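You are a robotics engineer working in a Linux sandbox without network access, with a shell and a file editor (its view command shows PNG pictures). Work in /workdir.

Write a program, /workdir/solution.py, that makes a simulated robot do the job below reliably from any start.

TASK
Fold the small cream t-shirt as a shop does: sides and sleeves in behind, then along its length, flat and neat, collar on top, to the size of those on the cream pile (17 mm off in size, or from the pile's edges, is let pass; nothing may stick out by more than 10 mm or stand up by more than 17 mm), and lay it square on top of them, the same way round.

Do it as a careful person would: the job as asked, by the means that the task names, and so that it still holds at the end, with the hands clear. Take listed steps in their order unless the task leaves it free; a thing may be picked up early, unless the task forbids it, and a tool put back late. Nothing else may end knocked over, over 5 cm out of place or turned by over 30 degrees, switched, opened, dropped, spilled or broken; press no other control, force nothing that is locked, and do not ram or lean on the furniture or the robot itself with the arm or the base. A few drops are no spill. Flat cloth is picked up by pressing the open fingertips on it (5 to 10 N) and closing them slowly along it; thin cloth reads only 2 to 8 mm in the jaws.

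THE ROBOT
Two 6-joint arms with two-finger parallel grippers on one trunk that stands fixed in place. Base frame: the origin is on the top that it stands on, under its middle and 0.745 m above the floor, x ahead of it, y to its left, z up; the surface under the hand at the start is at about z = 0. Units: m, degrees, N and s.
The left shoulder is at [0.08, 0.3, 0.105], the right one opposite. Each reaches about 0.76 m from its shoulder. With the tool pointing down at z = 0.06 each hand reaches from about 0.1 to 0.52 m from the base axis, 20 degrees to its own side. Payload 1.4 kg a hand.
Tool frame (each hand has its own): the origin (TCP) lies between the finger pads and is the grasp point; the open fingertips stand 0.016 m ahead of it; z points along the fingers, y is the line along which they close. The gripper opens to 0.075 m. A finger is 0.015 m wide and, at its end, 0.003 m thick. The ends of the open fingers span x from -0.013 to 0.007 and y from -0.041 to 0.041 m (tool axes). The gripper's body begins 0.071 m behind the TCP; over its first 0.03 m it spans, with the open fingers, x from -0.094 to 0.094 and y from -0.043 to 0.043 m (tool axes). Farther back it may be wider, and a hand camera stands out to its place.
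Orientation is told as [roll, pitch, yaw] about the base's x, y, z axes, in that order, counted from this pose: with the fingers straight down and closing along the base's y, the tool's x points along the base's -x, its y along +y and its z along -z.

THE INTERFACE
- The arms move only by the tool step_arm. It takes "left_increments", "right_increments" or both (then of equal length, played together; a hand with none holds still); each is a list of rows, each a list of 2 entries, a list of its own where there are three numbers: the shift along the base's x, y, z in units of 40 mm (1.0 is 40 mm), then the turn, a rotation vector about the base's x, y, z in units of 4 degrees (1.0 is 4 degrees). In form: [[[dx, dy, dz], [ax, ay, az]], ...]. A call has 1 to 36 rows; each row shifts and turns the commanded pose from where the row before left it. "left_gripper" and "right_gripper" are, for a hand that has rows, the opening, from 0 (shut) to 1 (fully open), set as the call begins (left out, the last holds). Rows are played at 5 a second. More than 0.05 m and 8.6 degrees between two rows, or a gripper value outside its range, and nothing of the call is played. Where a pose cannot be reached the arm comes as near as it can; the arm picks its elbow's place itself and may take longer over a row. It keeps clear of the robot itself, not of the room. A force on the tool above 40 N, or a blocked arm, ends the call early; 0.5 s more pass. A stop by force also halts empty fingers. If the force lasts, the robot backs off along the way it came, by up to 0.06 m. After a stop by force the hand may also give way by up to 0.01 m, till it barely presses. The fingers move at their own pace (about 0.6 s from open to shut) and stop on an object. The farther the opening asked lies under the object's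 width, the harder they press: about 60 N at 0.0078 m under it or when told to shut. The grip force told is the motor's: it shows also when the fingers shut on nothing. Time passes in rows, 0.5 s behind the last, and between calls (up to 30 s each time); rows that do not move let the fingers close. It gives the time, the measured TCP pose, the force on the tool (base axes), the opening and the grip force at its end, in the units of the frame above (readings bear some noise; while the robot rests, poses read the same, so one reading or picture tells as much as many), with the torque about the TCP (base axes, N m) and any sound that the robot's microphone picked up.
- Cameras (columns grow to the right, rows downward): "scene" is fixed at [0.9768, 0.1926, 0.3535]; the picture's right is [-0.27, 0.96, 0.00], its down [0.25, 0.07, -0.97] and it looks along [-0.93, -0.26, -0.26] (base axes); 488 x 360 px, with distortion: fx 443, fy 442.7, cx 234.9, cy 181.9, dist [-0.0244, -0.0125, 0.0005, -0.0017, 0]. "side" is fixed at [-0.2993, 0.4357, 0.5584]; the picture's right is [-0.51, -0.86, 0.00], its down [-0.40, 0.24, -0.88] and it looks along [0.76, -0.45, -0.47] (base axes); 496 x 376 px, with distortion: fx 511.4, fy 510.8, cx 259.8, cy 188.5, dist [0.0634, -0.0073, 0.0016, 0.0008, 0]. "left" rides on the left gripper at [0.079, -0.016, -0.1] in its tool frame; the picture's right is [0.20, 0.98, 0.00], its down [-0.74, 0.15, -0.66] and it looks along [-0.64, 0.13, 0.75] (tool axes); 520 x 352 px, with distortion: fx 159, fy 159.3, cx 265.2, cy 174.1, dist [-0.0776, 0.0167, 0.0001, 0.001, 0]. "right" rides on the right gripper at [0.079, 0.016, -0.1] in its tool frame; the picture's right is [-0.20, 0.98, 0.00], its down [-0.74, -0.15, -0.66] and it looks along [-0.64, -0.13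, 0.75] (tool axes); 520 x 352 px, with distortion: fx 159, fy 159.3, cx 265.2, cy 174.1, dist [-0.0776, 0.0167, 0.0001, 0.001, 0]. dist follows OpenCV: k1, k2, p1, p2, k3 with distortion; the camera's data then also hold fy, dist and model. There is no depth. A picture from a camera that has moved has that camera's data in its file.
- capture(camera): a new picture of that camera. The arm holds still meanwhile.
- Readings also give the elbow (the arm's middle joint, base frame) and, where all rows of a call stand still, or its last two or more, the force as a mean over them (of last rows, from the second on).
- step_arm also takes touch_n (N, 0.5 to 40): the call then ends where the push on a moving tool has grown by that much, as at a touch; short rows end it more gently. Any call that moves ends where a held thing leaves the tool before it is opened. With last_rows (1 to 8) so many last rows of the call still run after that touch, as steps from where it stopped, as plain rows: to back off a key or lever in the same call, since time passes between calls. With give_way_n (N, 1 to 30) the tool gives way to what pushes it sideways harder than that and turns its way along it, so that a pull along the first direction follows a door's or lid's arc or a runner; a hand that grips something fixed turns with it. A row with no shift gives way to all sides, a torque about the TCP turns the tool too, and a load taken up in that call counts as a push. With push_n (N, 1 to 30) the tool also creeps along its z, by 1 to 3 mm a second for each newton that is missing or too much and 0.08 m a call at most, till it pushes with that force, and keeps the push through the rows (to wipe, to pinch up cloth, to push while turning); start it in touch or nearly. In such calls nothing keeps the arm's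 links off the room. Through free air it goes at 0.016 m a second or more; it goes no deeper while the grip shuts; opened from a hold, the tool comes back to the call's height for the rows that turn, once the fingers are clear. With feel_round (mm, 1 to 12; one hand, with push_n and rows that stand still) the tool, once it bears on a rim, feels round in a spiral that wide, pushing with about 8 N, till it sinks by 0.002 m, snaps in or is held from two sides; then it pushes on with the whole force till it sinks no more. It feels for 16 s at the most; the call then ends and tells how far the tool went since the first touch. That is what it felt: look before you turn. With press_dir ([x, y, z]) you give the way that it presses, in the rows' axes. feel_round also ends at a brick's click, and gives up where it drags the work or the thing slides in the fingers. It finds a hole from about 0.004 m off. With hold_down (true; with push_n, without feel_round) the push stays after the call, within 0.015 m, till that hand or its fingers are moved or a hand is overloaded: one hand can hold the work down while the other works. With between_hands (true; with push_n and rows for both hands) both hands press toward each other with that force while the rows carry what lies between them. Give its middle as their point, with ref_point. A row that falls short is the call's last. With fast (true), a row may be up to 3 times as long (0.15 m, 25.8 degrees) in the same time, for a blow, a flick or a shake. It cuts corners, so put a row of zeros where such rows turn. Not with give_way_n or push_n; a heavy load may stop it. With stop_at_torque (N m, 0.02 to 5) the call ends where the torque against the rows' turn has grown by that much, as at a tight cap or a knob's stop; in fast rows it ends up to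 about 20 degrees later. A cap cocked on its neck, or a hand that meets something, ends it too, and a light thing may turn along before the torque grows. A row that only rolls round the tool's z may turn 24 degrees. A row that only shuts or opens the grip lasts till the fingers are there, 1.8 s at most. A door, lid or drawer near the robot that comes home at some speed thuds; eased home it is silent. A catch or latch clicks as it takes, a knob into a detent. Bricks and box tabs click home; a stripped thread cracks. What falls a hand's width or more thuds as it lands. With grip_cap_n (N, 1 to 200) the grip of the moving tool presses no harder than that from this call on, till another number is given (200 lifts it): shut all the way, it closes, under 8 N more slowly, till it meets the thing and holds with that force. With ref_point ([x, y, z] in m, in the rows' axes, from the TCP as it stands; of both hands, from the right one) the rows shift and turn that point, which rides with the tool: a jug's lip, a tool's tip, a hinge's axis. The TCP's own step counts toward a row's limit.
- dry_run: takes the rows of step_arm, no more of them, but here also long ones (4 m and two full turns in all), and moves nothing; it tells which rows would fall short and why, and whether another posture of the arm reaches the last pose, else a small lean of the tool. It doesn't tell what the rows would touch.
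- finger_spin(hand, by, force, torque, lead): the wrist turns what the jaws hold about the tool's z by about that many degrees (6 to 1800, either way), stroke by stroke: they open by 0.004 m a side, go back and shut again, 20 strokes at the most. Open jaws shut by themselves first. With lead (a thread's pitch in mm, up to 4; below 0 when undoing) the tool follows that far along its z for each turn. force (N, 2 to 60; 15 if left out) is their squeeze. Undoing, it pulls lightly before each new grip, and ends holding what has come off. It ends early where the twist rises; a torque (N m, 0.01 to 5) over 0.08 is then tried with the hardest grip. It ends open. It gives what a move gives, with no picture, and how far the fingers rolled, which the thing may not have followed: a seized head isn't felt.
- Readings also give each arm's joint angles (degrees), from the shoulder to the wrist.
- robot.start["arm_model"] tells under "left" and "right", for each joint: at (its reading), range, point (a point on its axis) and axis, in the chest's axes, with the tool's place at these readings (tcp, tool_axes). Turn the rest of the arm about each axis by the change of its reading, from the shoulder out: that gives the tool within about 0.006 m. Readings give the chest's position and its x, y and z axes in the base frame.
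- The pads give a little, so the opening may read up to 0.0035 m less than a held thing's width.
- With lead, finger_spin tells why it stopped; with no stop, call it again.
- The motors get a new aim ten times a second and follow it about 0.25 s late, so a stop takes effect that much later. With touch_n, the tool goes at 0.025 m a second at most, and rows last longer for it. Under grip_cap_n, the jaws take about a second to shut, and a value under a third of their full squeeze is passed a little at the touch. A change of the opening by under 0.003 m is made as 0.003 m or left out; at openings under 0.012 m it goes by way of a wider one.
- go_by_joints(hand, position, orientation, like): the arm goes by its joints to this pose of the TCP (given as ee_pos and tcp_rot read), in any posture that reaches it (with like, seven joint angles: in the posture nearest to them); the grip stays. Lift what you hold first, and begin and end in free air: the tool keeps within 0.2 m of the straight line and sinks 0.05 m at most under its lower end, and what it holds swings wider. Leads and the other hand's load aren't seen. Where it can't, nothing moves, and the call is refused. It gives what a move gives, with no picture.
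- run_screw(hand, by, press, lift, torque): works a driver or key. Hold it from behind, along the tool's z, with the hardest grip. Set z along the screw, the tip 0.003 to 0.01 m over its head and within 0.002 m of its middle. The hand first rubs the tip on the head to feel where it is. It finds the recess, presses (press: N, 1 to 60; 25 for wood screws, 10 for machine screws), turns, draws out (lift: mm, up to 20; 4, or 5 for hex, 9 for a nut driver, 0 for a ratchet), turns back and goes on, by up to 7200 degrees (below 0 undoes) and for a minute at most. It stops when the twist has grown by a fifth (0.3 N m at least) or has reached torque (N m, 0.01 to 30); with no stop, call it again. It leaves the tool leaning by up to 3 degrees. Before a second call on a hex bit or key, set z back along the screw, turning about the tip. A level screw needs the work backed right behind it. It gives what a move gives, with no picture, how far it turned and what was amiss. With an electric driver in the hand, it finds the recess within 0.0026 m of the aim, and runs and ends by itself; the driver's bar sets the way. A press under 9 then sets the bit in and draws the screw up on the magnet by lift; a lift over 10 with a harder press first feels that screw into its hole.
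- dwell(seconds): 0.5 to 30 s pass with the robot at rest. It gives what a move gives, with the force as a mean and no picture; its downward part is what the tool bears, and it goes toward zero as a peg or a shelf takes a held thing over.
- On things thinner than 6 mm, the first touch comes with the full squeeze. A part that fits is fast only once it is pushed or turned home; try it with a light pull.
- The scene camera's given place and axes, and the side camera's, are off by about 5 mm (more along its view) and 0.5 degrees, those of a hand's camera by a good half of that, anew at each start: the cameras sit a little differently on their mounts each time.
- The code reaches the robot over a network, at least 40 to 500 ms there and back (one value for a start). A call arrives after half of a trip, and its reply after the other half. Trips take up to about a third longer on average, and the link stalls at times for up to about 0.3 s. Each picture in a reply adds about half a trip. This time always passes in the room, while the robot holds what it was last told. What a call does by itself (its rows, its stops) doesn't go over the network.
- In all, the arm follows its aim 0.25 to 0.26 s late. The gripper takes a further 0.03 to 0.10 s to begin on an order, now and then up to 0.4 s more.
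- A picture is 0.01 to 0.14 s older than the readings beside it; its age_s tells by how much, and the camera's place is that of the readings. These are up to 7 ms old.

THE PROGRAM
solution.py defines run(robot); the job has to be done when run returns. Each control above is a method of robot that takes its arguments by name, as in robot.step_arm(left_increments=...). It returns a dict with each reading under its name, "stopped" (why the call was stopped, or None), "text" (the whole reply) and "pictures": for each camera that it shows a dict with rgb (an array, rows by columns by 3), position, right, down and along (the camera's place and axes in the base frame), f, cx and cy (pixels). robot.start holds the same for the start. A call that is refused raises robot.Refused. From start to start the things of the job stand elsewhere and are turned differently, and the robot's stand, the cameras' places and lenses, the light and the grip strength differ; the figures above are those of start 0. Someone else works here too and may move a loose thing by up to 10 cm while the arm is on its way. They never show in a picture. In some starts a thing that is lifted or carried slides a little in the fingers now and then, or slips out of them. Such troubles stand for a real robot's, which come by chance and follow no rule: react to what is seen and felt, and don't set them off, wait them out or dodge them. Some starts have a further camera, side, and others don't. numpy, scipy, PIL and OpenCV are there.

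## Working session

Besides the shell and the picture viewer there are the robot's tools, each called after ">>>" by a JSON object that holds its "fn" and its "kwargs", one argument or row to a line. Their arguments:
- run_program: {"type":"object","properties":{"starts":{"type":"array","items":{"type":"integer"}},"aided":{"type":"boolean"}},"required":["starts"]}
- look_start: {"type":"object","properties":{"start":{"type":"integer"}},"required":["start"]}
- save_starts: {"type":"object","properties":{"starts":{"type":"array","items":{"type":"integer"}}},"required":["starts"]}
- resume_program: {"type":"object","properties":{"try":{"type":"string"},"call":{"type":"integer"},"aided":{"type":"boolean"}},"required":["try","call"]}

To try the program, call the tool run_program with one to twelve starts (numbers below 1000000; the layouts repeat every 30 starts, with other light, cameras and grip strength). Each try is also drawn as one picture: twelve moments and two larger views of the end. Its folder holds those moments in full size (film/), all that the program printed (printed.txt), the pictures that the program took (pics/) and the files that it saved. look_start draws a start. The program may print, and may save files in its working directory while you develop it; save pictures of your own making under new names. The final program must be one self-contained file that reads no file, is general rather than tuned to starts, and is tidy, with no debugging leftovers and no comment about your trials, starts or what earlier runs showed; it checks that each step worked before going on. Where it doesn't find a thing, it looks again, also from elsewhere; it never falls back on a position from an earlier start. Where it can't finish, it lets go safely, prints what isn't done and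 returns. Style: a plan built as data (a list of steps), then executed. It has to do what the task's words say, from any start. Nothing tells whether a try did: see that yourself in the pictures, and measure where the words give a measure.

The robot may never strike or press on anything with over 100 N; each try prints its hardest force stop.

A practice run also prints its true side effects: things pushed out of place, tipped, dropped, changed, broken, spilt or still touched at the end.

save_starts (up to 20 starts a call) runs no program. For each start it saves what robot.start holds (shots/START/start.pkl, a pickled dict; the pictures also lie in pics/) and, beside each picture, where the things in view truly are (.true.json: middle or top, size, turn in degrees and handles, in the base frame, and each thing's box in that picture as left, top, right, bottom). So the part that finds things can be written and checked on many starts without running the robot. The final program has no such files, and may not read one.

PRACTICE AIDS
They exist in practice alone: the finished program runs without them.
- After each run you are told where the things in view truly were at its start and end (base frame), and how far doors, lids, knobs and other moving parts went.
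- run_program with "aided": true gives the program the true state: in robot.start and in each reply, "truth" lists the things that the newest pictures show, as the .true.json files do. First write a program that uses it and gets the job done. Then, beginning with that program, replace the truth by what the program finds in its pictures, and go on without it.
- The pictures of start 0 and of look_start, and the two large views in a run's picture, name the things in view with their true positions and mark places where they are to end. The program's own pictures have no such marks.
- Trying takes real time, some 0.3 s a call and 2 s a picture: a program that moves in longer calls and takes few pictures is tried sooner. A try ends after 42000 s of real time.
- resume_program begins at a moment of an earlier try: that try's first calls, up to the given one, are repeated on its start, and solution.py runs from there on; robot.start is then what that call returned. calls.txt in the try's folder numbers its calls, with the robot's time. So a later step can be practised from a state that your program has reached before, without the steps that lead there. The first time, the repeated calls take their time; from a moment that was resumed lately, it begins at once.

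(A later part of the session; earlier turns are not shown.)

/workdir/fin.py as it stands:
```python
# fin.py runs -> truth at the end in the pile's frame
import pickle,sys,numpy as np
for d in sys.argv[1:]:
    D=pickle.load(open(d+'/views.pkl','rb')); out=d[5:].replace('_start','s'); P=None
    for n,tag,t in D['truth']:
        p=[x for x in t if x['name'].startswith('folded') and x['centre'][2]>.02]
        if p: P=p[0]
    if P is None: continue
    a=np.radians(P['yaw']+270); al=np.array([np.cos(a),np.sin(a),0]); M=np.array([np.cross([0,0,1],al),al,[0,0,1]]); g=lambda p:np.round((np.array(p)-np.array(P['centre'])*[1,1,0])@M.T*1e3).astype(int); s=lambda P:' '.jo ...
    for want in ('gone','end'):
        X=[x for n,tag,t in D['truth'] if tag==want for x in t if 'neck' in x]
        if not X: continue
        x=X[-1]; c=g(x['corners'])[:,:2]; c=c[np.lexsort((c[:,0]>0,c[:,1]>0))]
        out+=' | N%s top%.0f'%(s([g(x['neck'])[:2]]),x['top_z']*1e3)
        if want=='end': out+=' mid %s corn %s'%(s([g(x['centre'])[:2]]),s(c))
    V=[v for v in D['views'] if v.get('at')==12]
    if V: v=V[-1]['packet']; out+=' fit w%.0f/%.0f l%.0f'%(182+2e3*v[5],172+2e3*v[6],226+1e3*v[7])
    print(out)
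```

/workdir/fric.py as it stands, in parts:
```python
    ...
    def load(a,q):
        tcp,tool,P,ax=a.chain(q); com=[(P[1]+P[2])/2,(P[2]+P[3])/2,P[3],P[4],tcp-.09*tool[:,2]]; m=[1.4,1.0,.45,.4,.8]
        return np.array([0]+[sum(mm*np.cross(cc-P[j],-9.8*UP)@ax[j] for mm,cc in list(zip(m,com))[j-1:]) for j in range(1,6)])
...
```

>>> {"fn": "run_program", "kwargs": {
  "starts": [90,32,75,89,96,76,87,63,51,53,34,35],
  "aided": true
}}

```text
start 90: the program ran to its end; ended at 365 s after 227 calls; force stops 0; side effects: none; picture: runs/053_start90/film.png
truly, at the start (base frame, m): small cream t-shirt middle [0.342, 0.164, 0.002], its own corners (two of the hem, then the upper outer ends) [[0.579, 0.005, 0.002], [0.567, 0.338, 0.002], [0.22, 0.412, 0.003], [0.236, -0.092, 0.003]], the middle of its top edge [0.139, 0.157, 0.002], 100% lying open; folded cream t-shirt middle [0.495, -0.275, 0.031], turned 85.0 degrees; folded cream t-shirt middle [0.497, -0.262, 0.01], turned 82.0 degrees; paper offcut middle [0.42, 0.58, 0.015], its own corners [[0.477, 0.545, 0.015], [0.482, 0.605, 0.015], [0.363, 0.615, 0.015], [0.358, 0.555, 0.015]], 100% lying open; blank watercolour sheet middle [0.405, 0.73, 0.015], its own corners [[0.495, 0.675, 0.015], [0.489, 0.794, 0.015], [0.315, 0.785, 0.015], [0.321, 0.666, 0.015]], 100% lying open
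truly, at the end (base frame, m): small cream t-shirt middle [0.503, -0.279, 0.057], its own corners (two of the hem, then the upper outer ends) [[0.488, -0.297, 0.058], [0.456, -0.251, 0.053], [0.448, -0.334, 0.06], [0.436, -0.228, 0.051]], the middle of its top edge [0.409, -0.264, 0.044], 24% lying open; folded cream t-shirt middle [0.495, -0.273, 0.031], turned 86.0 degrees; folded cream t-shirt middle [0.497, -0.26, 0.01], turned 83.0 degrees
The shirt lies folded on the pile.

start 32: the program ran to its end; ended at 340 s after 244 calls; force stops 0; side effects: none; picture: runs/053_start32/film.png
truly, at the start (base frame, m): small cream t-shirt middle [0.301, 0.078, 0.002], its own corners (two of the hem, then the upper outer ends) [[0.54, -0.078, 0.002], [0.524, 0.255, 0.002], [0.174, 0.324, 0.003], [0.198, -0.18, 0.003]], the middle of its top edge [0.098, 0.068, 0.002], 100% lying open; folded cream t-shirt middle [0.336, -0.307, 0.031], turned 69.0 degrees; folded cream t-shirt middle [0.342, -0.303, 0.01], turned 67.0 degrees; paper offcut middle [0.37, 0.53, 0.015], its own corners [[0.427, 0.495, 0.015], [0.432, 0.555, 0.015], [0.313, 0.565, 0.015], [0.308, 0.505, 0.015]], 100% lying open; blank watercolour sheet middle [0.355, 0.68, 0.015], its own corners [[0.445, 0.625, 0.015], [0.439, 0.744, 0.015], [0.265, 0.735, 0.015], [0.271, 0.616, 0.015]], 100% lying open
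truly, at the end (base frame, m): small cream t-shirt middle [0.339, -0.318, 0.058], its own corners (two of the hem, then the upper outer ends) [[0.295, -0.32, 0.059], [0.298, -0.293, 0.055], [0.257, -0.357, 0.057], [0.308, -0.244, 0.06]], the middle of its top edge [0.244, -0.27, 0.045], 23% lying open; folded cream t-shirt middle [0.337, -0.307, 0.031], turned 70.0 degrees; folded cream t-shirt middle [0.342, -0.303, 0.01], turned 67.0 degrees
trouble 3 the cloth did not stay in the fingers
The shirt lies folded on the pile.

start 75: the program ran to its end; ended at 270 s after 211 calls; force stops 0; side effects: none; picture: runs/053_start75/film.png
truly, at the start (base frame, m): small cream t-shirt middle [0.297, 0.062, 0.002], its own corners (two of the hem, then the upper outer ends) [[0.529, -0.103, 0.002], [0.528, 0.23, 0.002], [0.181, 0.314, 0.003], [0.184, -0.191, 0.003]], the middle of its top edge [0.094, 0.061, 0.002], 100% lying open; folded cream t-shirt middle [0.403, -0.365, 0.031], turned 84.0 degrees; folded cream t-shirt middle [0.406, -0.351, 0.01], turned 81.0 degrees; paper offcut middle [0.37, 0.53, 0.015], its own corners [[0.427, 0.495, 0.015], [0.432, 0.555, 0.015], [0.313, 0.565, 0.015], [0.308, 0.505, 0.015]], 100% lying open; blank watercolour sheet middle [0.355, 0.68, 0.015], its own corners [[0.445, 0.625, 0.015], [0.439, 0.744, 0.015], [0.265, 0.735, 0.015], [0.271, 0.616, 0.015]], 100% lying open
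truly, at the end (base frame, m): small cream t-shirt middle [0.418, -0.391, 0.054], its own corners (two of the hem, then the upper outer ends) [[0.342, -0.403, 0.046], [0.34, -0.344, 0.046], [0.365, -0.449, 0.06], [0.355, -0.332, 0.052]], the middle of its top edge [0.314, -0.377, 0.043], 25% lying open; folded cream t-shirt middle [0.403, -0.365, 0.031], turned 84.0 degrees; folded cream t-shirt middle [0.406, -0.351, 0.01], turned 81.0 degrees
Not done as asked: the shirt lies 22 mm off the pile's edges.

start 89: the program ran to its end; ended at 328 s after 230 calls; force stops 0; side effects: none; picture: runs/053_start89/film.png
truly, at the start (base frame, m): small cream t-shirt middle [0.317, 0.123, 0.002], its own corners (two of the hem, then the upper outer ends) [[0.563, -0.021, 0.002], [0.532, 0.31, 0.002], [0.18, 0.364, 0.003], [0.226, -0.138, 0.003]], the middle of its top edge [0.115, 0.105, 0.002], 100% lying open; folded cream t-shirt middle [0.471, -0.245, 0.031], turned 66.0 degrees; folded cream t-shirt middle [0.477, -0.243, 0.01], turned 63.0 degrees; paper offcut middle [0.42, 0.58, 0.015], its own corners [[0.477, 0.545, 0.015], [0.482, 0.605, 0.015], [0.363, 0.615, 0.015], [0.358, 0.555, 0.015]], 100% lying open; blank watercolour sheet middle [0.405, 0.73, 0.015], its own corners [[0.495, 0.675, 0.015], [0.489, 0.794, 0.015], [0.315, 0.785, 0.015], [0.321, 0.666, 0.015]], 100% lying open
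truly, at the end (base frame, m): small cream t-shirt middle [0.476, -0.256, 0.057], its own corners (two of the hem, then the upper outer ends) [[0.434, -0.264, 0.056], [0.48, -0.209, 0.059], [0.398, -0.286, 0.059], [0.436, -0.184, 0.047]], the middle of its top edge [0.403, -0.216, 0.043], 24% lying open; folded cream t-shirt middle [0.477, -0.235, 0.031], turned 68.0 degrees; folded cream t-shirt middle [0.479, -0.24, 0.01], turned 64.0 degrees
The shirt lies folded on the pile.

start 96: the program ran to its end; ended at 355 s after 215 calls; force stops 0; side effects: none; picture: runs/053_start96/film.png
truly, at the start (base frame, m): small cream t-shirt middle [0.44, -0.145, 0.002], its own corners (two of the hem, then the upper outer ends) [[0.22, 0.036, 0.002], [0.198, -0.296, 0.002], [0.537, -0.405, 0.003], [0.572, 0.099, 0.003]], the middle of its top edge [0.643, -0.159, 0.002], 100% lying open; folded cream t-shirt middle [0.252, 0.23, 0.031], turned -81.0 degrees; folded cream t-shirt middle [0.254, 0.227, 0.01], turned -83.0 degrees; paper offcut middle [0.28, -0.58, 0.015], its own corners [[0.223, -0.545, 0.015], [0.218, -0.605, 0.015], [0.337, -0.615, 0.015], [0.342, -0.555, 0.015]], 100% lying open; desk fan middle [0.702, -0.595, 0.215], turned -20.0 degrees
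truly, at the end (base frame, m): small cream t-shirt middle [0.242, 0.231, 0.055], its own corners (two of the hem, then the upper outer ends) [[0.278, 0.239, 0.053], [0.305, 0.21, 0.051], [0.286, 0.285, 0.062], [0.318, 0.206, 0.046]], the middle of its top edge [0.354, 0.24, 0.043], 27% lying open; folded cream t-shirt middle [0.252, 0.23, 0.031], turned -81.0 degrees; folded cream t-shirt middle [0.254, 0.227, 0.01], turned -83.0 degrees
The shirt lies folded on the pile.

start 76: the program ran to its end; ended at 299 s after 215 calls; force stops 0; side effects: none; picture: runs/053_start76/film.png
truly, at the start (base frame, m): small cream t-shirt middle [0.427, -0.122, 0.002], its own corners (two of the hem, then the upper outer ends) [[0.19, 0.037, 0.002], [0.202, -0.296, 0.002], [0.551, -0.37, 0.003], [0.533, 0.134, 0.003]], the middle of its top edge [0.63, -0.115, 0.002], 100% lying open; folded cream t-shirt middle [0.279, 0.221, 0.031], turned -94.0 degrees; folded cream t-shirt middle [0.277, 0.209, 0.01], turned -97.0 degrees; paper offcut middle [0.28, -0.58, 0.015], its own corners [[0.223, -0.545, 0.015], [0.218, -0.605, 0.015], [0.337, -0.615, 0.015], [0.342, -0.555, 0.015]], 100% lying open; desk fan middle [0.702, -0.595, 0.215], turned -20.0 degrees
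truly, at the end (base frame, m): small cream t-shirt middle [0.259, 0.233, 0.057], its own corners (two of the hem, then the upper outer ends) [[0.302, 0.222, 0.052], [0.287, 0.123, 0.049], [0.32, 0.272, 0.055], [0.284, 0.211, 0.043]], the middle of its top edge [0.379, 0.216, 0.043], 27% lying open; folded cream t-shirt middle [0.279, 0.221, 0.031], turned -94.0 degrees; folded cream t-shirt middle [0.277, 0.209, 0.01], turned -97.0 degrees
The shirt lies folded on the pile.

start 87: the program ran to its end; ended at 335 s after 212 calls; force stops 0; side effects: none; picture: runs/053_start87/film.png
truly, at the start (base frame, m): small cream t-shirt middle [0.389, -0.177, 0.002], its own corners (two of the hem, then the upper outer ends) [[0.162, -0.005, 0.002], [0.153, -0.337, 0.002], [0.497, -0.432, 0.003], [0.51, 0.072, 0.003]], the middle of its top edge [0.592, -0.182, 0.002], 100% lying open; folded cream t-shirt middle [0.277, 0.262, 0.031], turned -75.0 degrees; folded cream t-shirt middle [0.279, 0.26, 0.01], turned -78.0 degrees; paper offcut middle [0.28, -0.63, 0.015], its own corners [[0.223, -0.595, 0.015], [0.218, -0.655, 0.015], [0.337, -0.665, 0.015], [0.342, -0.605, 0.015]], 100% lying open
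truly, at the end (base frame, m): small cream t-shirt middle [0.264, 0.261, 0.055], its own corners (two of the hem, then the upper outer ends) [[0.316, 0.305, 0.047], [0.334, 0.254, 0.05], [0.31, 0.302, 0.059], [0.336, 0.237, 0.056]], the middle of its top edge [0.373, 0.289, 0.043], 27% lying open; folded cream t-shirt middle [0.277, 0.262, 0.031], turned -75.0 degrees; folded cream t-shirt middle [0.279, 0.26, 0.01], turned -78.0 degrees
The shirt lies folded on the pile.

start 63: the program ran to its end; ended at 346 s after 205 calls; force stops 0; side effects: none; picture: runs/053_start63/film.png
truly, at the start (base frame, m): small cream t-shirt middle [0.425, -0.163, 0.002], its own corners (two of the hem, then the upper outer ends) [[0.185, -0.008, 0.002], [0.202, -0.341, 0.002], [0.552, -0.409, 0.003], [0.527, 0.095, 0.003]], the middle of its top edge [0.628, -0.152, 0.002], 100% lying open; folded cream t-shirt middle [0.288, 0.33, 0.031], turned -74.0 degrees; folded cream t-shirt middle [0.29, 0.327, 0.01], turned -76.0 degrees; paper offcut middle [0.28, -0.58, 0.015], its own corners [[0.223, -0.545, 0.015], [0.218, -0.605, 0.015], [0.337, -0.615, 0.015], [0.342, -0.555, 0.015]], 100% lying open; desk fan middle [0.702, -0.595, 0.215], turned -20.0 degrees
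truly, at the end (base frame, m): small cream t-shirt middle [0.268, 0.337, 0.055], its own corners (two of the hem, then the upper outer ends) [[0.325, 0.392, 0.046], [0.332, 0.329, 0.051], [0.311, 0.393, 0.055], [0.343, 0.298, 0.055]], the middle of its top edge [0.379, 0.365, 0.043], 26% lying open; folded cream t-shirt middle [0.288, 0.33, 0.031], turned -74.0 degrees; folded cream t-shirt middle [0.29, 0.327, 0.01], turned -76.0 degrees
The shirt lies folded on the pile.

start 51: the program ran to its end; ended at 289 s after 214 calls; force stops 0; side effects: none; picture: runs/053_start51/film.png
truly, at the start (base frame, m): small cream t-shirt middle [0.387, -0.09, 0.002], its own corners (two of the hem, then the upper outer ends) [[0.136, 0.044, 0.002], [0.18, -0.286, 0.002], [0.534, -0.325, 0.003], [0.467, 0.175, 0.003]], the middle of its top edge [0.588, -0.063, 0.002], 100% lying open; folded cream t-shirt middle [0.279, 0.316, 0.031], turned -76.0 degrees; folded cream t-shirt middle [0.281, 0.314, 0.01], turned -79.0 degrees; paper offcut middle [0.23, -0.53, 0.015], its own corners [[0.173, -0.495, 0.015], [0.168, -0.555, 0.015], [0.287, -0.565, 0.015], [0.292, -0.505, 0.015]], 100% lying open; desk fan middle [0.652, -0.545, 0.215], turned -20.0 degrees; desk fan speed dial middle [0.628, -0.611, 0.062], turned to 0.0 degrees (shut 0.0, open 120.0); desk fan vanes middle [0.637, -0.585, 0.28], turned to 0.0 degrees (shut 0.0, open 180.0); blank watercolour sheet middle [0.245, -0.68, 0.015], its own corners [[0.155, -0.625, 0.015], [0.161, -0.744, 0.015], [0.335, -0.735, 0.015], [0.329, -0.616, 0.015]], 100% lying open
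truly, at the end (base frame, m): small cream t-shirt middle [0.262, 0.324, 0.055], its own corners (two of the hem, then the upper outer ends) [[0.294, 0.366, 0.052], [0.307, 0.324, 0.057], [0.309, 0.382, 0.054], [0.333, 0.303, 0.053]], the middle of its top edge [0.38, 0.327, 0.043], 28% lying open; folded cream t-shirt middle [0.279, 0.316, 0.031], turned -76.0 degrees; folded cream t-shirt middle [0.281, 0.314, 0.01], turned -79.0 degrees
truly, parts that move: desk fan speed dial turns from 0 (shut) to 120 (open) degrees: 0 at the start, 0 to 0 on the way, 0 at the end; desk fan vanes turns from 0 (shut) to 180 (open) degrees: 0 at the start, 0 to 0 on the way, 0 at the end
The shirt lies folded on the pile.

start 53: the program ran to its end; ended at 299 s after 211 calls; force stops 0; side effects: none; picture: runs/053_start53/film.png
truly, at the start (base frame, m): small cream t-shirt middle [0.391, -0.118, 0.002], its own corners (two of the hem, then the upper outer ends) [[0.18, 0.074, 0.002], [0.142, -0.256, 0.002], [0.476, -0.382, 0.003], [0.534, 0.12, 0.003]], the middle of its top edge [0.593, -0.141, 0.002], 100% lying open; folded cream t-shirt middle [0.27, 0.332, 0.031], turned -82.0 degrees; folded cream t-shirt middle [0.272, 0.329, 0.01], turned -84.0 degrees; paper offcut middle [0.28, -0.58, 0.015], its own corners [[0.223, -0.545, 0.015], [0.218, -0.605, 0.015], [0.337, -0.615, 0.015], [0.342, -0.555, 0.015]], 100% lying open; desk fan middle [0.702, -0.595, 0.215], turned -20.0 degrees
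truly, at the end (base frame, m): small cream t-shirt middle [0.253, 0.34, 0.055], its own corners (two of the hem, then the upper outer ends) [[0.28, 0.366, 0.049], [0.324, 0.318, 0.051], [0.305, 0.386, 0.067], [0.315, 0.309, 0.056]], the middle of its top edge [0.357, 0.36, 0.043], 27% lying open; folded cream t-shirt middle [0.27, 0.332, 0.031], turned -82.0 degrees; folded cream t-shirt middle [0.272, 0.329, 0.01], turned -84.0 degrees
The shirt lies folded on the pile.

start 34: the program ran to its end; ended at 413 s after 222 calls; force stops 0; side effects: none; picture: runs/053_start34/film.png
truly, at the start (base frame, m): small cream t-shirt middle [0.378, -0.126, 0.002], its own corners (two of the hem, then the upper outer ends) [[0.175, 0.074, 0.002], [0.124, -0.255, 0.002], [0.452, -0.392, 0.002], [0.53, 0.106, 0.003]], the middle of its top edge [0.579, -0.157, 0.002], 100% lying open; folded cream t-shirt middle [0.349, 0.264, 0.031], turned -83.0 degrees; folded cream t-shirt middle [0.351, 0.26, 0.01], turned -86.0 degrees; paper offcut middle [0.28, -0.58, 0.015], its own corners [[0.223, -0.545, 0.015], [0.218, -0.605, 0.015], [0.337, -0.615, 0.015], [0.342, -0.555, 0.015]], 100% lying open; desk fan middle [0.702, -0.595, 0.215], turned -20.0 degrees
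truly, at the end (base frame, m): small cream t-shirt middle [0.339, 0.258, 0.055], its own corners (two of the hem, then the upper outer ends) [[0.41, 0.322, 0.046], [0.413, 0.241, 0.046], [0.389, 0.306, 0.063], [0.404, 0.216, 0.058]], the middle of its top edge [0.453, 0.281, 0.043], 27% lying open; folded cream t-shirt middle [0.348, 0.263, 0.031], turned -83.0 degrees; folded cream t-shirt middle [0.351, 0.258, 0.01], turned -86.0 degrees
The shirt lies folded on the pile.

start 35: the program ran to its end; ended at 335 s after 212 calls; force stops 0; side effects: none; picture: runs/053_start35/film.png
truly, at the start (base frame, m): small cream t-shirt middle [0.428, -0.133, 0.002], its own corners (two of the hem, then the upper outer ends) [[0.209, 0.049, 0.002], [0.186, -0.283, 0.002], [0.525, -0.393, 0.003], [0.56, 0.11, 0.003]], the middle of its top edge [0.63, -0.148, 0.002], 100% lying open; folded cream t-shirt middle [0.275, 0.284, 0.031], turned -112.0 degrees; folded cream t-shirt middle [0.269, 0.281, 0.01], turned -114.0 degrees; paper offcut middle [0.28, -0.58, 0.015], its own corners [[0.223, -0.545, 0.015], [0.218, -0.605, 0.015], [0.337, -0.615, 0.015], [0.342, -0.555, 0.015]], 100% lying open; desk fan middle [0.702, -0.595, 0.215], turned -20.0 degrees
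truly, at the end (base frame, m): small cream t-shirt middle [0.275, 0.297, 0.056], its own corners (two of the hem, then the upper outer ends) [[0.329, 0.298, 0.052], [0.306, 0.257, 0.052], [0.339, 0.337, 0.065], [0.304, 0.234, 0.06]], the middle of its top edge [0.377, 0.258, 0.046], 24% lying open; folded cream t-shirt middle [0.275, 0.284, 0.031], turned -112.0 degrees; folded cream t-shirt middle [0.269, 0.281, 0.01], turned -114.0 degrees
Not done as asked: the shirt lies 22 mm off the pile's edges.
```

```bash
cd /workdir; export OMP_NUM_THREADS=1 OPENBLAS_NUM_THREADS=1; python fin.py runs/053_*; python top.py v/t.jpg 4 330 053s90 053s32 053s75 053s89 053s96 053s76 053s87 053s63 053s51 053s53 053s34 053s35
```

```text
053s32 | N-2,-95 top99 | N3,-100 top84 mid -10,6 corn -97,-94 75,-97 -86,89 63,100 fit w193/160 l214
053s34 | N-6,-104 top95 | N-5,-106 top78 mid 4,10 corn -93,-92 86,-102 -79,105 88,96 fit w198/171 l226
053s35 | N-9,-101 top103 | N-14,-104 top85 mid -12,5 corn -92,-84 67,-107 -89,92 71,91 fit w189/159 l211
053s51 | N14,-96 top97 | N14,-101 top81 mid -12,15 corn -96,-93 86,-96 -98,109 76,107 fit w203/170 l226
053s53 | N-16,-89 top103 | N-16,-90 top80 mid -10,16 corn -107,-82 71,-100 -96,111 83,109 fit w200/172 l224
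053s63 | N-9,-96 top100 | N-9,-97 top77 mid -12,17 corn -99,-92 82,-86 -90,112 68,108 fit w193/169 l222
053s75 | N-21,-88 top95 | N-21,-87 top77 mid -24,18 corn -108,-84 57,-98 -93,119 61,103 fit w191/172 l226
053s76 | N-4,-96 top103 | N-2,-100 top83 mid -11,21 corn -99,-81 87,-90 -102,103 59,116 fit w187/174 l222
053s87 | N-3,-95 top106 | N-1,-100 top82 mid -2,13 corn -99,-83 80,-103 -86,100 84,104 fit w194/171 l215
053s89 | N-11,-73 top95 | N-10,-76 top80 mid -20,7 corn -100,-101 66,-84 -90,108 67,96 fit w192/175 l213
053s90 | N4,-85 top103 | N3,-86 top80 mid -5,8 corn -84,-96 85,-93 -84,105 80,94 fit w190/171 l216
053s96 | N6,-99 top94 | N6,-102 top76 mid -3,10 corn -102,-83 102,-88 -82,104 77,106 fit w198/169 l218
```

View /workdir/v/t.jpg

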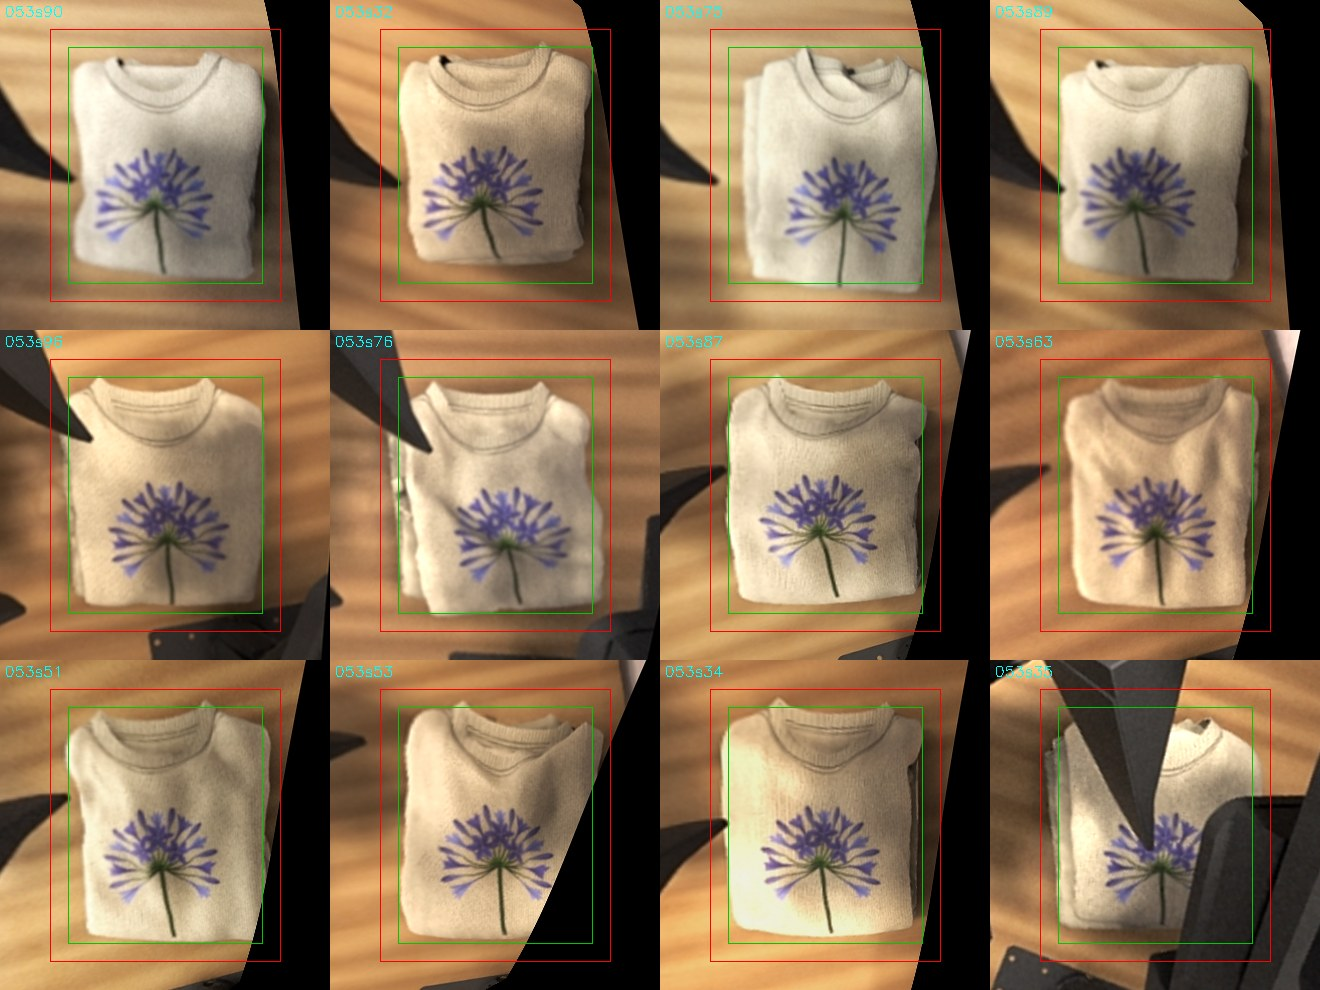

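```bash
cd /workdir && export OMP_NUM_THREADS=1 OPENBLAS_NUM_THREADS=1; python - <<'EOF'
import pickle
D=pickle.load(open('runs/053_start90/views.pkl','rb'))
print([x for x in D['truth'][-1][2] if 'shirt' in x['name']][:2])
print([(n,t) for n,t,_ in D['truth']])
EOF
cat tab.py | cut -c1-250; python tab.py v/t.jpg 4 330 8 053s90 053s32 053s75 053s89 053s96 053s76 053s87 053s63 053s51 053s53 053s34 053s35
```

```text
[{'name': 'small cream t-shirt', 'centre': [0.503, -0.279, 0.057], 'corners': [[0.393, -0.35, 0.057], [0.594, -0.364, 0.046], [0.594, -0.2, 0.05], [0.408, -0.182, 0.053]], 'top_z': 0.08, 'own_corners': [[0.488, -0.297, 0.058], [0.456, -0.251, 0.053], [0.448, -0.334, 0.06], [0.436, -0.228, 0.051]], 'lies_open': 0.24, 'neck': [0.409, -0.264, 0.044]}, {'name': 'folded cream t-shirt', 'centre': [0.495, -0.273, 0.031], 'size': [0.189, 0.229, 0.021], 'yaw': 86.0, 'tilt': 0, 'foot_top_z': [0.021, 0.042]}]
[(17, 'fold'), (18, 'fold'), (29, 'fold'), (30, 'fold'), (41, 'fold'), (42, 'fold'), (59, 'fold'), (60, 'fold'), (63, 'fold'), (64, 'fold'), (71, 'grip'), (72, 'grip'), (73, 'held'), (74, 'held'), (75, 'held'), (76, 'held'), (78, 'held'), (79, 'held'), (80, 'held'), (81, 'held'), (82, 'held'), (83, 'held'), (84, 'held'), (85, 'held'), (86, 'held'), (87, 'held'), (88, 'held'), (89, 'held'), (90, 'held'), (91, 'held'), (92, 'gone'), (93, 'gone'), (94, 'gone'), (95, 'gone'), (98, 'end'), (99, 'end')]
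# tab.py out cols size step run ... -> the work on the table at a check step, from above, both hands' views halved together
import sys; from top import *
np.set_printoptions(precision=0,suppress=True,linewidth=200)
out,cols,size,step=sys.argv[1],int(sys.argv[2]),int(sys.argv[3]),int(sys.argv[4]); ims=[]
for run in sys.argv[5:]:
    D=load(run); V=[d for d in D['views'] if d.get('at')==step][-2:]; P=Packet() if step>=8 else Shirt(); P.values=V[-1]['packet' if step>=8 else 'shirt']; h=.15 if step>=8 else .25; c=0 if step>=8 else .21
    g=np.stack(np.meshgrid(np.linspace(h,-h,size),np.linspace(c-h,c+h,size)),-1); im=np.zeros((size,size,3),np.uint8)
    for d in V:
        v=mk(d); px=v.project(P.lay(g,.014 if step>=8 else .007)).astype(np.float32); a=cv2.remap(d['pic']['rgb'][:,:,::-1].copy(),px[...,0],px[...,1],cv2.INTER_CUBIC); m=g[...,0]*P.own(v.place)[0]>0
        im[m]=np.clip(a*(240/np.percentile(a,98)),0,255).astype(np.uint8)[m]
    f=lambda p:tuple(np.round((np.array(p)*[-1,1]+h)/(2*h)*size).astype(int).tolist()); L=.1145 if step>=8 else .22
    cv2.rectangle(im,f((-.0945,-L)),f((.0945,L)),(0,200,0),1); cv2.putText(im,run,(4,16),0,.5,(255,255,0),1); ims.append(im)
    S=[d for d in D['views'] if d.get('at')==4]; S=S[-1]['shirt']*1e3 if S else np.zeros(14)
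    if step>=8: print(run,'strip',S[10:13],S[7:10],'packet w %.0f %.0f len %.0f'%(182+2e3*P.values[5],172+2e3*P.values[6],226+1e3*P.values[7]),P.values[8:]*1e3)
while len(ims)%cols: ims.append(0*ims[0])
cv2.imwrite(out,np.vstack([np.hstack(ims[i:i+cols]) for i in range(0,len(ims),cols)]),[1,88])
053s90 strip [92. 68. -0.] [91. 86. -3.] packet w 186 166 len 233 [-1.  1.  2.]
053s32 strip [95. 72.  0.] [88. 73. -5.] packet w 185 155 len 226 [-0.  1.  2.]
053s75 strip [87. 78. -2.] [91. 83. -5.] packet w 185 160 len 224 [ 1.  2. -3.]
053s89 strip [98. 89. -4.] [78. 78. -4.] packet w 188 159 len 229 [ 0. -2.  7.]
053s96 strip [95. 69. -1.] [93. 77. -5.] packet w 198 166 len 230 [0. 2. 5.]
053s76 strip [92. 82. -5.] [95. 72.  1.] packet w 189 169 len 226 [-1. -2.  1.]
053s87 strip [87. 82.  1.] [95. 79.  0.] packet w 193 165 len 231 [-1.  1.  1.]
053s63 strip [83. 76. -2.] [92. 82. -1.] packet w 186 159 len 234 [-0.  2. -3.]
053s51 strip [105.  79.  -2.] [84. 78. -0.] packet w 196 166 len 225 [-3.  0. 12.]
053s53 strip [88. 75.  1.] [97. 82.  1.] packet w 199 169 len 232 [-1.  2. -2.]
053s34 strip [88. 85. -3.] [103.  83.  -1.] packet w 196 157 len 233 [-2. -2. -7.]
053s35 strip [88. 79. -3.] [90. 81. -1.] packet w 193 159 len 223 [1. 1. 1.]
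```

View /workdir/v/t.jpg

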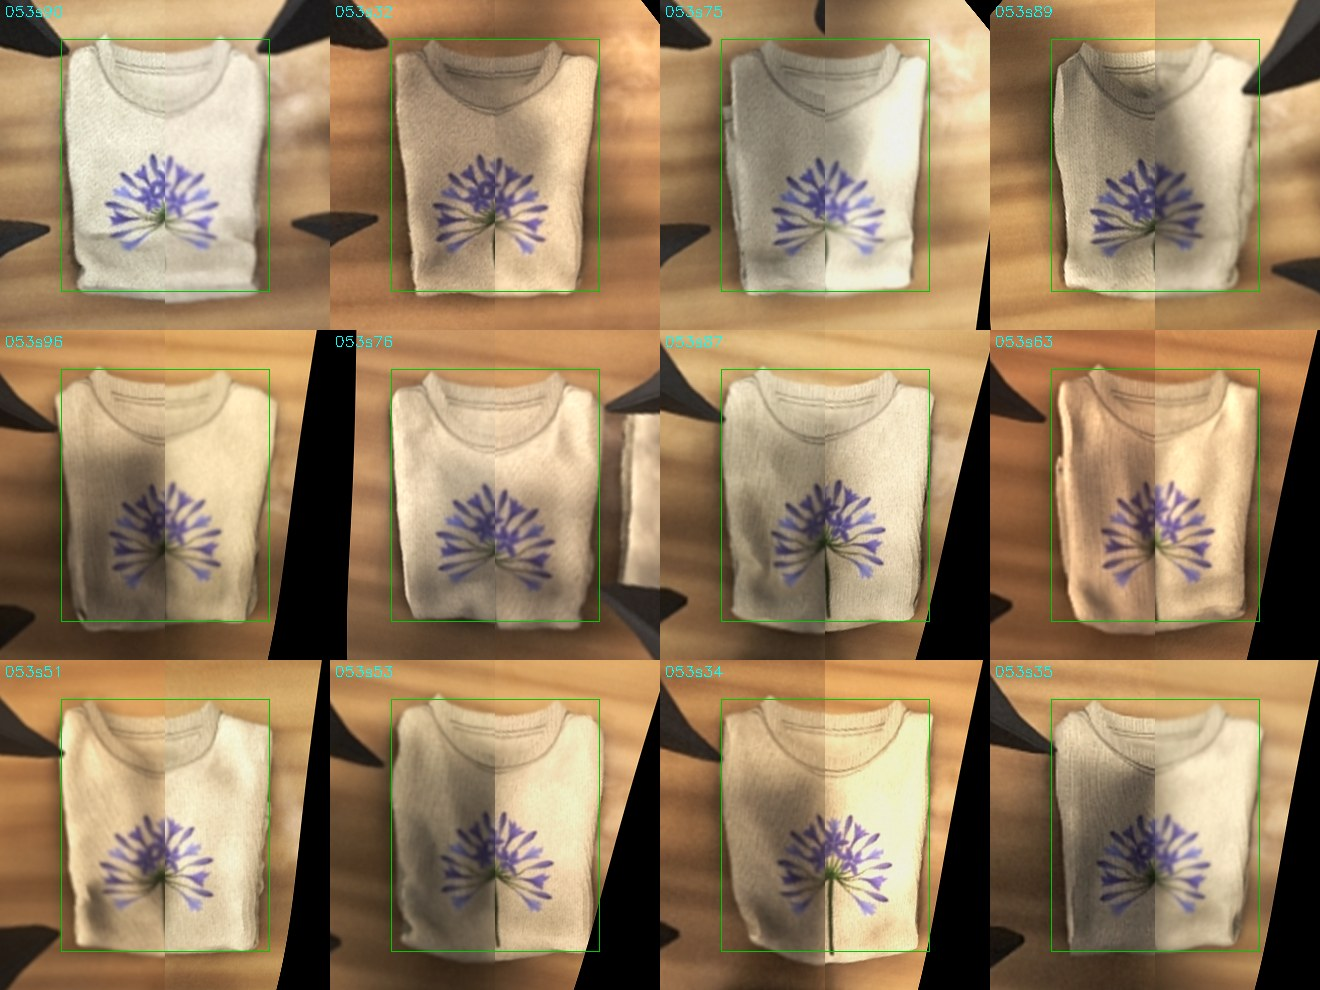

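```bash
cd /workdir && export OMP_NUM_THREADS=1 OPENBLAS_NUM_THREADS=1; cat hang3.py | cut -c1-300; cat crop.py | cut -c1-200 | head -20; cat lg.sh; python hang3.py runs/053_start{90,89,75,32,53,35,34,96,63}
```

```text
import pickle,sys,numpy as np
np.set_printoptions(precision=0,suppress=True,linewidth=220)
for d in sys.argv[1:]:
    D=pickle.load(open(d+'/views.pkl','rb')); pl=max([x for x in D['start']['truth'] if 'folded' in x['name']],key=lambda x:x['centre'][2])
    a=np.radians(pl['yaw']+270); al=np.array([np.cos(a),np.sin(a),0]); M=np.array([np.cross([0,0,1],al),al,[0,0,1]]); c=np.array(pl['centre'])*[1,1,0]; f=lambda p:np.round((np.array(p)-c)@M.T*1e3).astype(int)
    go=False; last=-9; print(d[5:]); s=lambda P:' '.join(','.join(map(str,p)) for p in P)
    for n,tag,t in D['truth']:
        X=[x for x in t if 'neck' in x]; go|=tag=='grip' or 'ALL' in __import__('os').environ
        if not go or not X or n==last+1 or tag=='grip': continue
        last=n; x=X[0]; C=f(x['corners']); C=C[np.argsort(C[:,1])]; C=np.vstack([C[:2][np.argsort(C[:2,0])],C[2:][np.argsort(C[2:,0])]])
        print('  ',n,'neck',s([f(x['neck'])]),'corn',s(C),'hem',s(f(x['own_corners'][:2])),'top %.0f'%(x['top_z']*1e3))
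# crop.py out cols size run:tag:index ...  -> crops around the shirt (truth centre) from the fixed cameras
import sys,glob,pickle,json,cv2,numpy as np
out,cols,size=sys.argv[1],int(sys.argv[2]),int(sys.argv[3]); ims=[]
for spec in sys.argv[4:]:
    run,tag,idx=spec.split(':')[:3]; d='runs/'+run.replace('s','_start'); D=pickle.load(open(d+'/views.pkl','rb'))
    for cam in (spec.split(':')[3:] or ('scene','side')):
        fs=sorted(glob.glob(f'{d}/s*_{tag}_{cam}.jpg'))
        if not fs: continue
        f=fs[int(idx)]; n=int(f.split('/')[-1][1:4]); im=cv2.imread(f)
        T=[x for m,_,t in D['truth'] if abs(m-n)<=1 for x in t if 'neck' in x]; c=np.array(T[0]['centre']); p=D['cams'][cam]
        l=(c-p['position'])@np.array([p['right'],p['down'],p['along']]).T; u=l[:2]/l[2]*p['f']+[p['cx'],p['cy']]; h=(float(__import__('os').environ.get('H',.17)) if tag in('held','end','gone') else .2
        s=size/(2*h); im=cv2.warpAffine(im,np.array([[s,0,size/2-s*u[0]],[0,s,size/2-s*u[1]]]),(size,size),flags=cv2.INTER_CUBIC)
        im=np.clip((im/np.percentile(im,99))**.85*250,0,255).astype(np.uint8); cv2.putText(im,f'{run} {n} {tag}',(4,16),0,.5,(0,255,255),1); ims.append(im)
while len(ims)%cols: ims.append(0*ims[0])
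cv2.imwrite(out,np.vstack([np.hstack(ims[i:i+cols]) for i in range(0,len(ims),cols)]),[1,88])
#!/bin/bash
# lg.sh run from to : compact log of the moves from the press on
sed -n "/^== $2/,/^== $3/p" runs/${1/s/_start}/log.txt | sed -n '/push/,$p' | sed -E 's/ w[0-9]+ / /; s/pile \[.*//; s/ marks.*shirt/ S/; s/ dq.*//; s/([0-9][0-9])\.[0-9]?/\1/g; s/  +/ /g; s/\[ /[/g; s/ \]/]/g' | awk '/^ miss/{printf "%s",$0;next}{printf "\n%s",$0}' | cut -c1-${4:-210}
053_start90
   73 neck 319,-22,57 corn 226,-22,74 395,-28,78 239,160,96 399,130,105 hem 294,49,94 330,19,104 top 148
   75 neck 96,-115,117 corn 9,-116,151 177,-116,121 13,57,153 173,40,144 hem 74,-47,156 115,-75,159 top 210
   78 neck 13,-46,111 corn -69,-57,152 91,-51,118 -77,115,155 86,99,136 hem -12,20,157 28,-9,152 top 213
   80 neck 7,-46,103 corn -73,-53,145 85,-51,109 -82,118,145 81,100,123 hem -16,24,149 24,-5,141 top 206
   82 neck 9,-57,60 corn -78,-63,97 87,-60,69 -80,105,81 81,87,78 hem -19,9,94 23,-19,99 top 153
   84 neck 4,-89,43 corn -81,-109,54 87,-100,62 -88,66,69 70,69,53 hem -24,-39,52 17,-72,55 top 111
   86 neck 4,-89,43 corn -82,-108,57 87,-100,62 -86,68,71 70,71,50 hem -23,-35,57 17,-70,57 top 115
   88 neck 4,-88,43 corn -84,-82,58 85,-91,43 -84,93,62 80,77,64 hem -24,-5,58 17,-42,57 top 116
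   90 neck 4,-88,43 corn -83,-81,55 85,-91,44 -84,95,59 79,81,63 hem -24,-3,53 18,-39,54 top 111
   92 neck 5,-88,43 corn -76,-87,71 84,-96,46 -81,98,57 84,83,62 hem -24,-2,50 19,-39,53 top 108
   94 neck 5,-86,45 corn -82,-87,62 84,-95,43 -82,99,54 84,84,62 hem -24,-4,54 19,-40,55 top 103
   98 neck 3,-87,44 corn -84,-95,57 85,-95,53 -80,106,46 83,92,50 hem -23,-5,58 21,-41,53 top 80
053_start89
   79 neck 292,-140,48 corn 198,-112,69 372,-151,75 257,51,96 405,-12,96 hem 272,-82,101 336,-77,115 top 138
   81 neck 75,-142,116 corn -21,-133,148 158,-139,133 8,34,171 162,1,160 hem 49,-94,173 113,-79,183 top 218
   84 neck -11,-45,102 corn -100,-38,144 72,-44,111 -72,129,147 84,88,126 hem -27,3,163 32,18,167 top 205
   86 neck -8,-55,51 corn -100,-51,88 76,-50,63 -71,118,92 81,80,71 hem -30,-10,109 30,11,115 top 148
   88 neck -4,-74,43 corn -93,-113,48 76,-90,52 -80,64,66 76,46,54 hem -31,-63,67 31,-42,67 top 109
   90 neck -2,-71,43 corn -94,-90,53 76,-78,52 -75,100,70 80,75,58 hem -29,-26,61 30,-8,75 top 103
   92 neck -2,-71,43 corn -93,-88,53 76,-78,52 -74,102,70 82,78,54 hem -29,-25,59 32,-8,68 top 101
   94 neck -3,-71,43 corn -95,-86,49 74,-82,53 -75,105,67 84,84,56 hem -30,-24,58 33,-6,62 top 100
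   96 neck -2,-71,43 corn -93,-91,45 75,-82,52 -75,107,65 84,86,53 hem -32,-24,58 35,-5,56 top 95
   100 neck -1,-74,43 corn -92,-96,46 75,-85,52 -75,112,58 82,95,48 hem -32,-26,56 37,-6,59 top 80
053_start75
   73 neck 359,8,70 corn 275,19,94 441,-16,85 316,172,106 470,166,107 hem 353,23,93 407,16,86 top 151
   75 neck 86,-118,144 corn 6,-121,180 174,-128,148 21,33,174 174,51,166 hem 82,-104,168 136,-102,153 top 229
   78 neck 2,-45,118 corn -68,-55,167 87,-52,123 -73,95,144 82,124,129 hem -3,-30,140 48,-26,126 top 212
   80 neck -9,-65,84 corn -80,-70,134 76,-70,87 -79,84,116 71,104,78 hem -14,-50,106 37,-46,89 top 171
   82 neck -8,-118,37 corn -88,-116,73 68,-129,42 -73,52,59 72,61,66 hem -22,-101,52 33,-105,47 top 114
   84 neck -5,-116,40 corn -86,-112,76 73,-122,44 -79,48,75 73,67,65 hem -19,-96,56 36,-96,46 top 121
   86 neck -2,-100,43 corn -81,-86,75 84,-95,51 -75,73,55 82,88,66 hem -13,-69,54 44,-68,46 top 120
   88 neck -2,-98,43 corn -83,-82,70 85,-93,51 -74,81,72 81,91,64 hem -16,-65,51 42,-68,46 top 115
   90 neck -21,-91,43 corn -102,-75,69 59,-89,52 -94,92,52 64,95,46 hem -40,-56,46 17,-62,46 top 111
   92 neck -21,-88,43 corn -109,-78,42 62,-90,50 -95,110,63 65,98,66 hem -42,-56,48 17,-62,46 top 95
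   96 neck -21,-87,43 corn -108,-84,35 57,-98,49 -93,119,63 61,103,65 hem -44,-57,46 14,-65,46 top 77
053_start32
   87 neck 347,14,60 corn 253,40,85 428,-18,75 326,189,105 468,144,112 hem 344,50,112 362,42,106 top 152
   89 neck 66,-124,129 corn -26,-124,166 155,-130,131 3,36,170 145,35,160 hem 60,-90,177 80,-94,169 top 223
   92 neck -5,-33,115 corn -95,-35,157 83,-38,115 -70,125,145 77,120,134 hem -12,0,160 7,-4,151 top 209
   94 neck -19,-46,65 corn -106,-43,111 69,-53,59 -81,113,86 63,109,66 hem -21,-12,110 -4,-16,99 top 159
   96 neck -8,-91,43 corn -101,-108,60 71,-96,42 -85,60,54 64,66,67 hem -20,-66,67 -2,-70,61 top 113
   98 neck -6,-93,44 corn -101,-75,53 72,-92,49 -81,84,62 67,89,58 hem -18,-33,62 0,-39,55 top 107
   100 neck -5,-93,45 corn -102,-73,50 72,-92,49 -82,85,59 66,91,57 hem -20,-31,60 0,-37,54 top 103
   102 neck -5,-93,45 corn -102,-74,49 70,-96,51 -82,87,57 67,92,56 hem -22,-29,59 -1,-37,53 top 102
   104 neck -3,-94,45 corn -101,-81,39 71,-95,49 -83,88,55 68,93,54 hem -24,-32,62 -1,-37,56 top 99
   108 neck 2,-99,45 corn -98,-92,40 74,-97,49 -84,91,46 65,99,45 hem -27,-34,59 -1,-40,55 top 84
053_start53
   75 neck 335,-6,95 corn 255,-27,132 416,11,124 200,127,93 373,174,74 hem 303,69,100 358,47,106 top 159
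   77 neck 106,-41,147 corn 27,-34,192 188,-40,173 12,130,144 187,122,115 hem 87,37,139 139,8,153 top 214
   80 neck 2,-52,158 corn -47,-61,182 83,-51,186 -87,125,132 76,110,106 hem -20,26,136 34,-4,156 top 221
   82 neck -3,-70,106 corn -52,-80,129 73,-74,142 -91,113,88 83,92,60 hem -26,8,86 27,-27,109 top 171
   84 neck -8,-117,45 corn -76,-114,103 72,-124,74 -97,68,73 78,74,48 hem -34,-39,47 22,-74,55 top 124
   86 neck -19,-89,43 corn -74,-83,92 68,-102,60 -97,92,62 82,98,60 hem -32,-16,46 22,-50,50 top 114
   88 neck -15,-87,43 corn -74,-81,91 69,-97,63 -97,94,62 83,102,59 hem -31,-14,46 24,-46,52 top 114
   90 neck -16,-86,43 corn -75,-81,90 69,-96,56 -97,94,62 82,102,59 hem -32,-14,46 23,-47,51 top 114
   92 neck -16,-89,43 corn -98,-80,57 70,-98,52 -98,100,66 83,101,60 hem -31,-14,49 22,-48,50 top 103
   96 neck -16,-90,43 corn -107,-82,49 71,-100,51 -96,111,62 83,109,50 hem -32,-15,49 21,-52,51 top 80
053_start35
   73 neck 266,-224,105 corn 186,-191,132 360,-235,123 227,-34,95 378,-82,64 hem 261,-169,114 302,-164,111 top 167
   75 neck 104,-106,156 corn 52,-105,174 197,-98,167 36,79,140 189,47,102 hem 89,-48,159 127,-37,152 top 221
   78 neck 1,-63,159 corn -48,-62,183 89,-46,170 -76,120,127 74,88,84 hem -22,-6,154 16,5,147 top 220
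   80 neck -2,-78,115 corn -54,-81,130 84,-58,131 -88,105,81 70,94,53 hem -27,-22,109 10,-10,104 top 170
   82 neck -4,-126,58 corn -88,-110,89 85,-111,71 -91,69,69 71,75,63 hem -28,-70,61 12,-59,57 top 120
   84 neck -7,-98,45 corn -83,-79,73 84,-85,59 -91,82,56 72,90,46 hem -27,-40,51 12,-34,53 top 107
   86 neck -10,-99,44 corn -83,-80,73 70,-96,47 -92,82,55 72,91,45 hem -27,-40,51 13,-34,52 top 107
   88 neck -9,-101,46 corn -100,-73,48 73,-97,49 -93,83,53 72,91,45 hem -30,-41,52 13,-34,52 top 103
   92 neck -14,-104,46 corn -92,-84,42 67,-107,49 -89,92,58 71,91,44 hem -33,-45,52 13,-39,52 top 85
053_start34
   73 neck 330,6,100 corn 249,-18,130 412,32,126 202,155,111 359,191,89 hem 277,22,109 349,58,121 top 165
   75 neck 102,-43,140 corn 20,-43,176 187,-36,166 14,131,152 173,126,122 hem 54,-15,152 131,3,160 top 208
   78 neck -2,-58,155 corn -84,-47,188 85,-48,177 -81,124,131 78,104,104 hem -51,-22,157 29,-10,165 top 209
   80 neck -8,-77,100 corn -88,-63,134 77,-70,130 -81,113,81 79,94,68 hem -53,-41,104 23,-32,113 top 155
   82 neck -4,-125,42 corn -84,-120,78 81,-122,71 -83,69,78 74,70,67 hem -51,-94,54 25,-84,64 top 108
   84 neck -6,-104,43 corn -86,-87,64 81,-97,53 -81,97,67 85,88,64 hem -51,-67,46 29,-57,48 top 97
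   86 neck -5,-102,43 corn -85,-87,63 93,-90,47 -82,98,66 85,92,61 hem -49,-66,46 31,-58,47 top 97
   88 neck -6,-102,43 corn -93,-87,53 93,-91,46 -82,100,66 86,91,63 hem -49,-66,46 30,-60,47 top 95
   92 neck -4,-105,43 corn -93,-91,54 87,-101,47 -79,106,57 89,98,50 hem -50,-68,46 31,-61,46 top 78
053_start96
   73 neck 342,-86,89 corn 253,-96,109 432,-48,103 226,68,80 384,83,66 hem 317,-20,107 355,-36,112 top 153
   75 neck 104,-34,138 corn 19,-30,173 199,-16,150 17,134,138 173,116,115 hem 92,34,158 125,10,159 top 213
   78 neck 8,-49,144 corn -74,-35,183 103,-27,151 -77,119,119 77,96,92 hem -5,19,151 29,-4,157 top 211
   80 neck 9,-67,92 corn -84,-51,127 88,-56,105 -86,102,66 75,100,59 hem -10,0,101 25,-21,109 top 157
   82 neck 6,-117,40 corn -80,-111,67 99,-91,53 -87,79,62 83,78,49 hem -10,-47,55 25,-70,58 top 109
   84 neck 6,-100,43 corn -80,-89,62 100,-75,46 -86,95,62 75,101,54 hem -7,-25,53 28,-46,51 top 102
   86 neck 6,-99,43 corn -80,-89,62 101,-79,45 -86,97,61 76,102,54 hem -7,-25,53 28,-46,52 top 102
   88 neck 6,-99,43 corn -100,-76,41 101,-84,44 -84,99,62 76,100,55 hem -6,-26,56 28,-48,51 top 94
   92 neck 6,-102,43 corn -102,-83,43 102,-88,44 -82,104,58 77,106,49 hem -5,-27,53 28,-49,51 top 76
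053_start63
   71 neck 330,54,100 corn 249,33,127 410,85,123 189,181,74 329,258,102 hem 287,82,113 331,115,112 top 165
   73 neck 99,-30,150 corn 46,-44,161 185,-22,171 3,134,118 159,161,140 hem 62,8,158 116,27,160 top 213
   76 neck 5,-56,162 corn -48,-65,181 91,-48,179 -87,111,114 71,127,116 hem -31,-14,167 23,1,162 top 221
   78 neck -3,-80,108 corn -55,-89,130 81,-73,130 -92,95,63 67,105,72 hem -38,-37,114 15,-23,110 top 169
   80 neck 1,-126,46 corn -49,-141,69 86,-119,66 -95,70,59 61,77,71 hem -37,-86,61 16,-70,63 top 121
   82 neck -12,-102,43 corn -51,-111,58 78,-104,53 -93,88,50 64,103,60 hem -47,-54,54 14,-46,51 top 113
   84 neck -3,-95,43 corn -52,-108,57 79,-94,71 -94,89,48 65,104,58 hem -44,-52,53 14,-41,63 top 114
   86 neck -9,-96,43 corn -56,-106,56 79,-87,52 -94,93,47 65,103,59 hem -48,-50,51 12,-39,51 top 113
   88 neck -9,-96,43 corn -99,-88,43 81,-85,50 -95,99,55 65,103,59 hem -49,-53,46 13,-40,51 top 100
   92 neck -9,-97,43 corn -99,-92,44 82,-86,48 -90,112,49 68,108,45 hem -49,-53,46 13,-42,51 top 77
```

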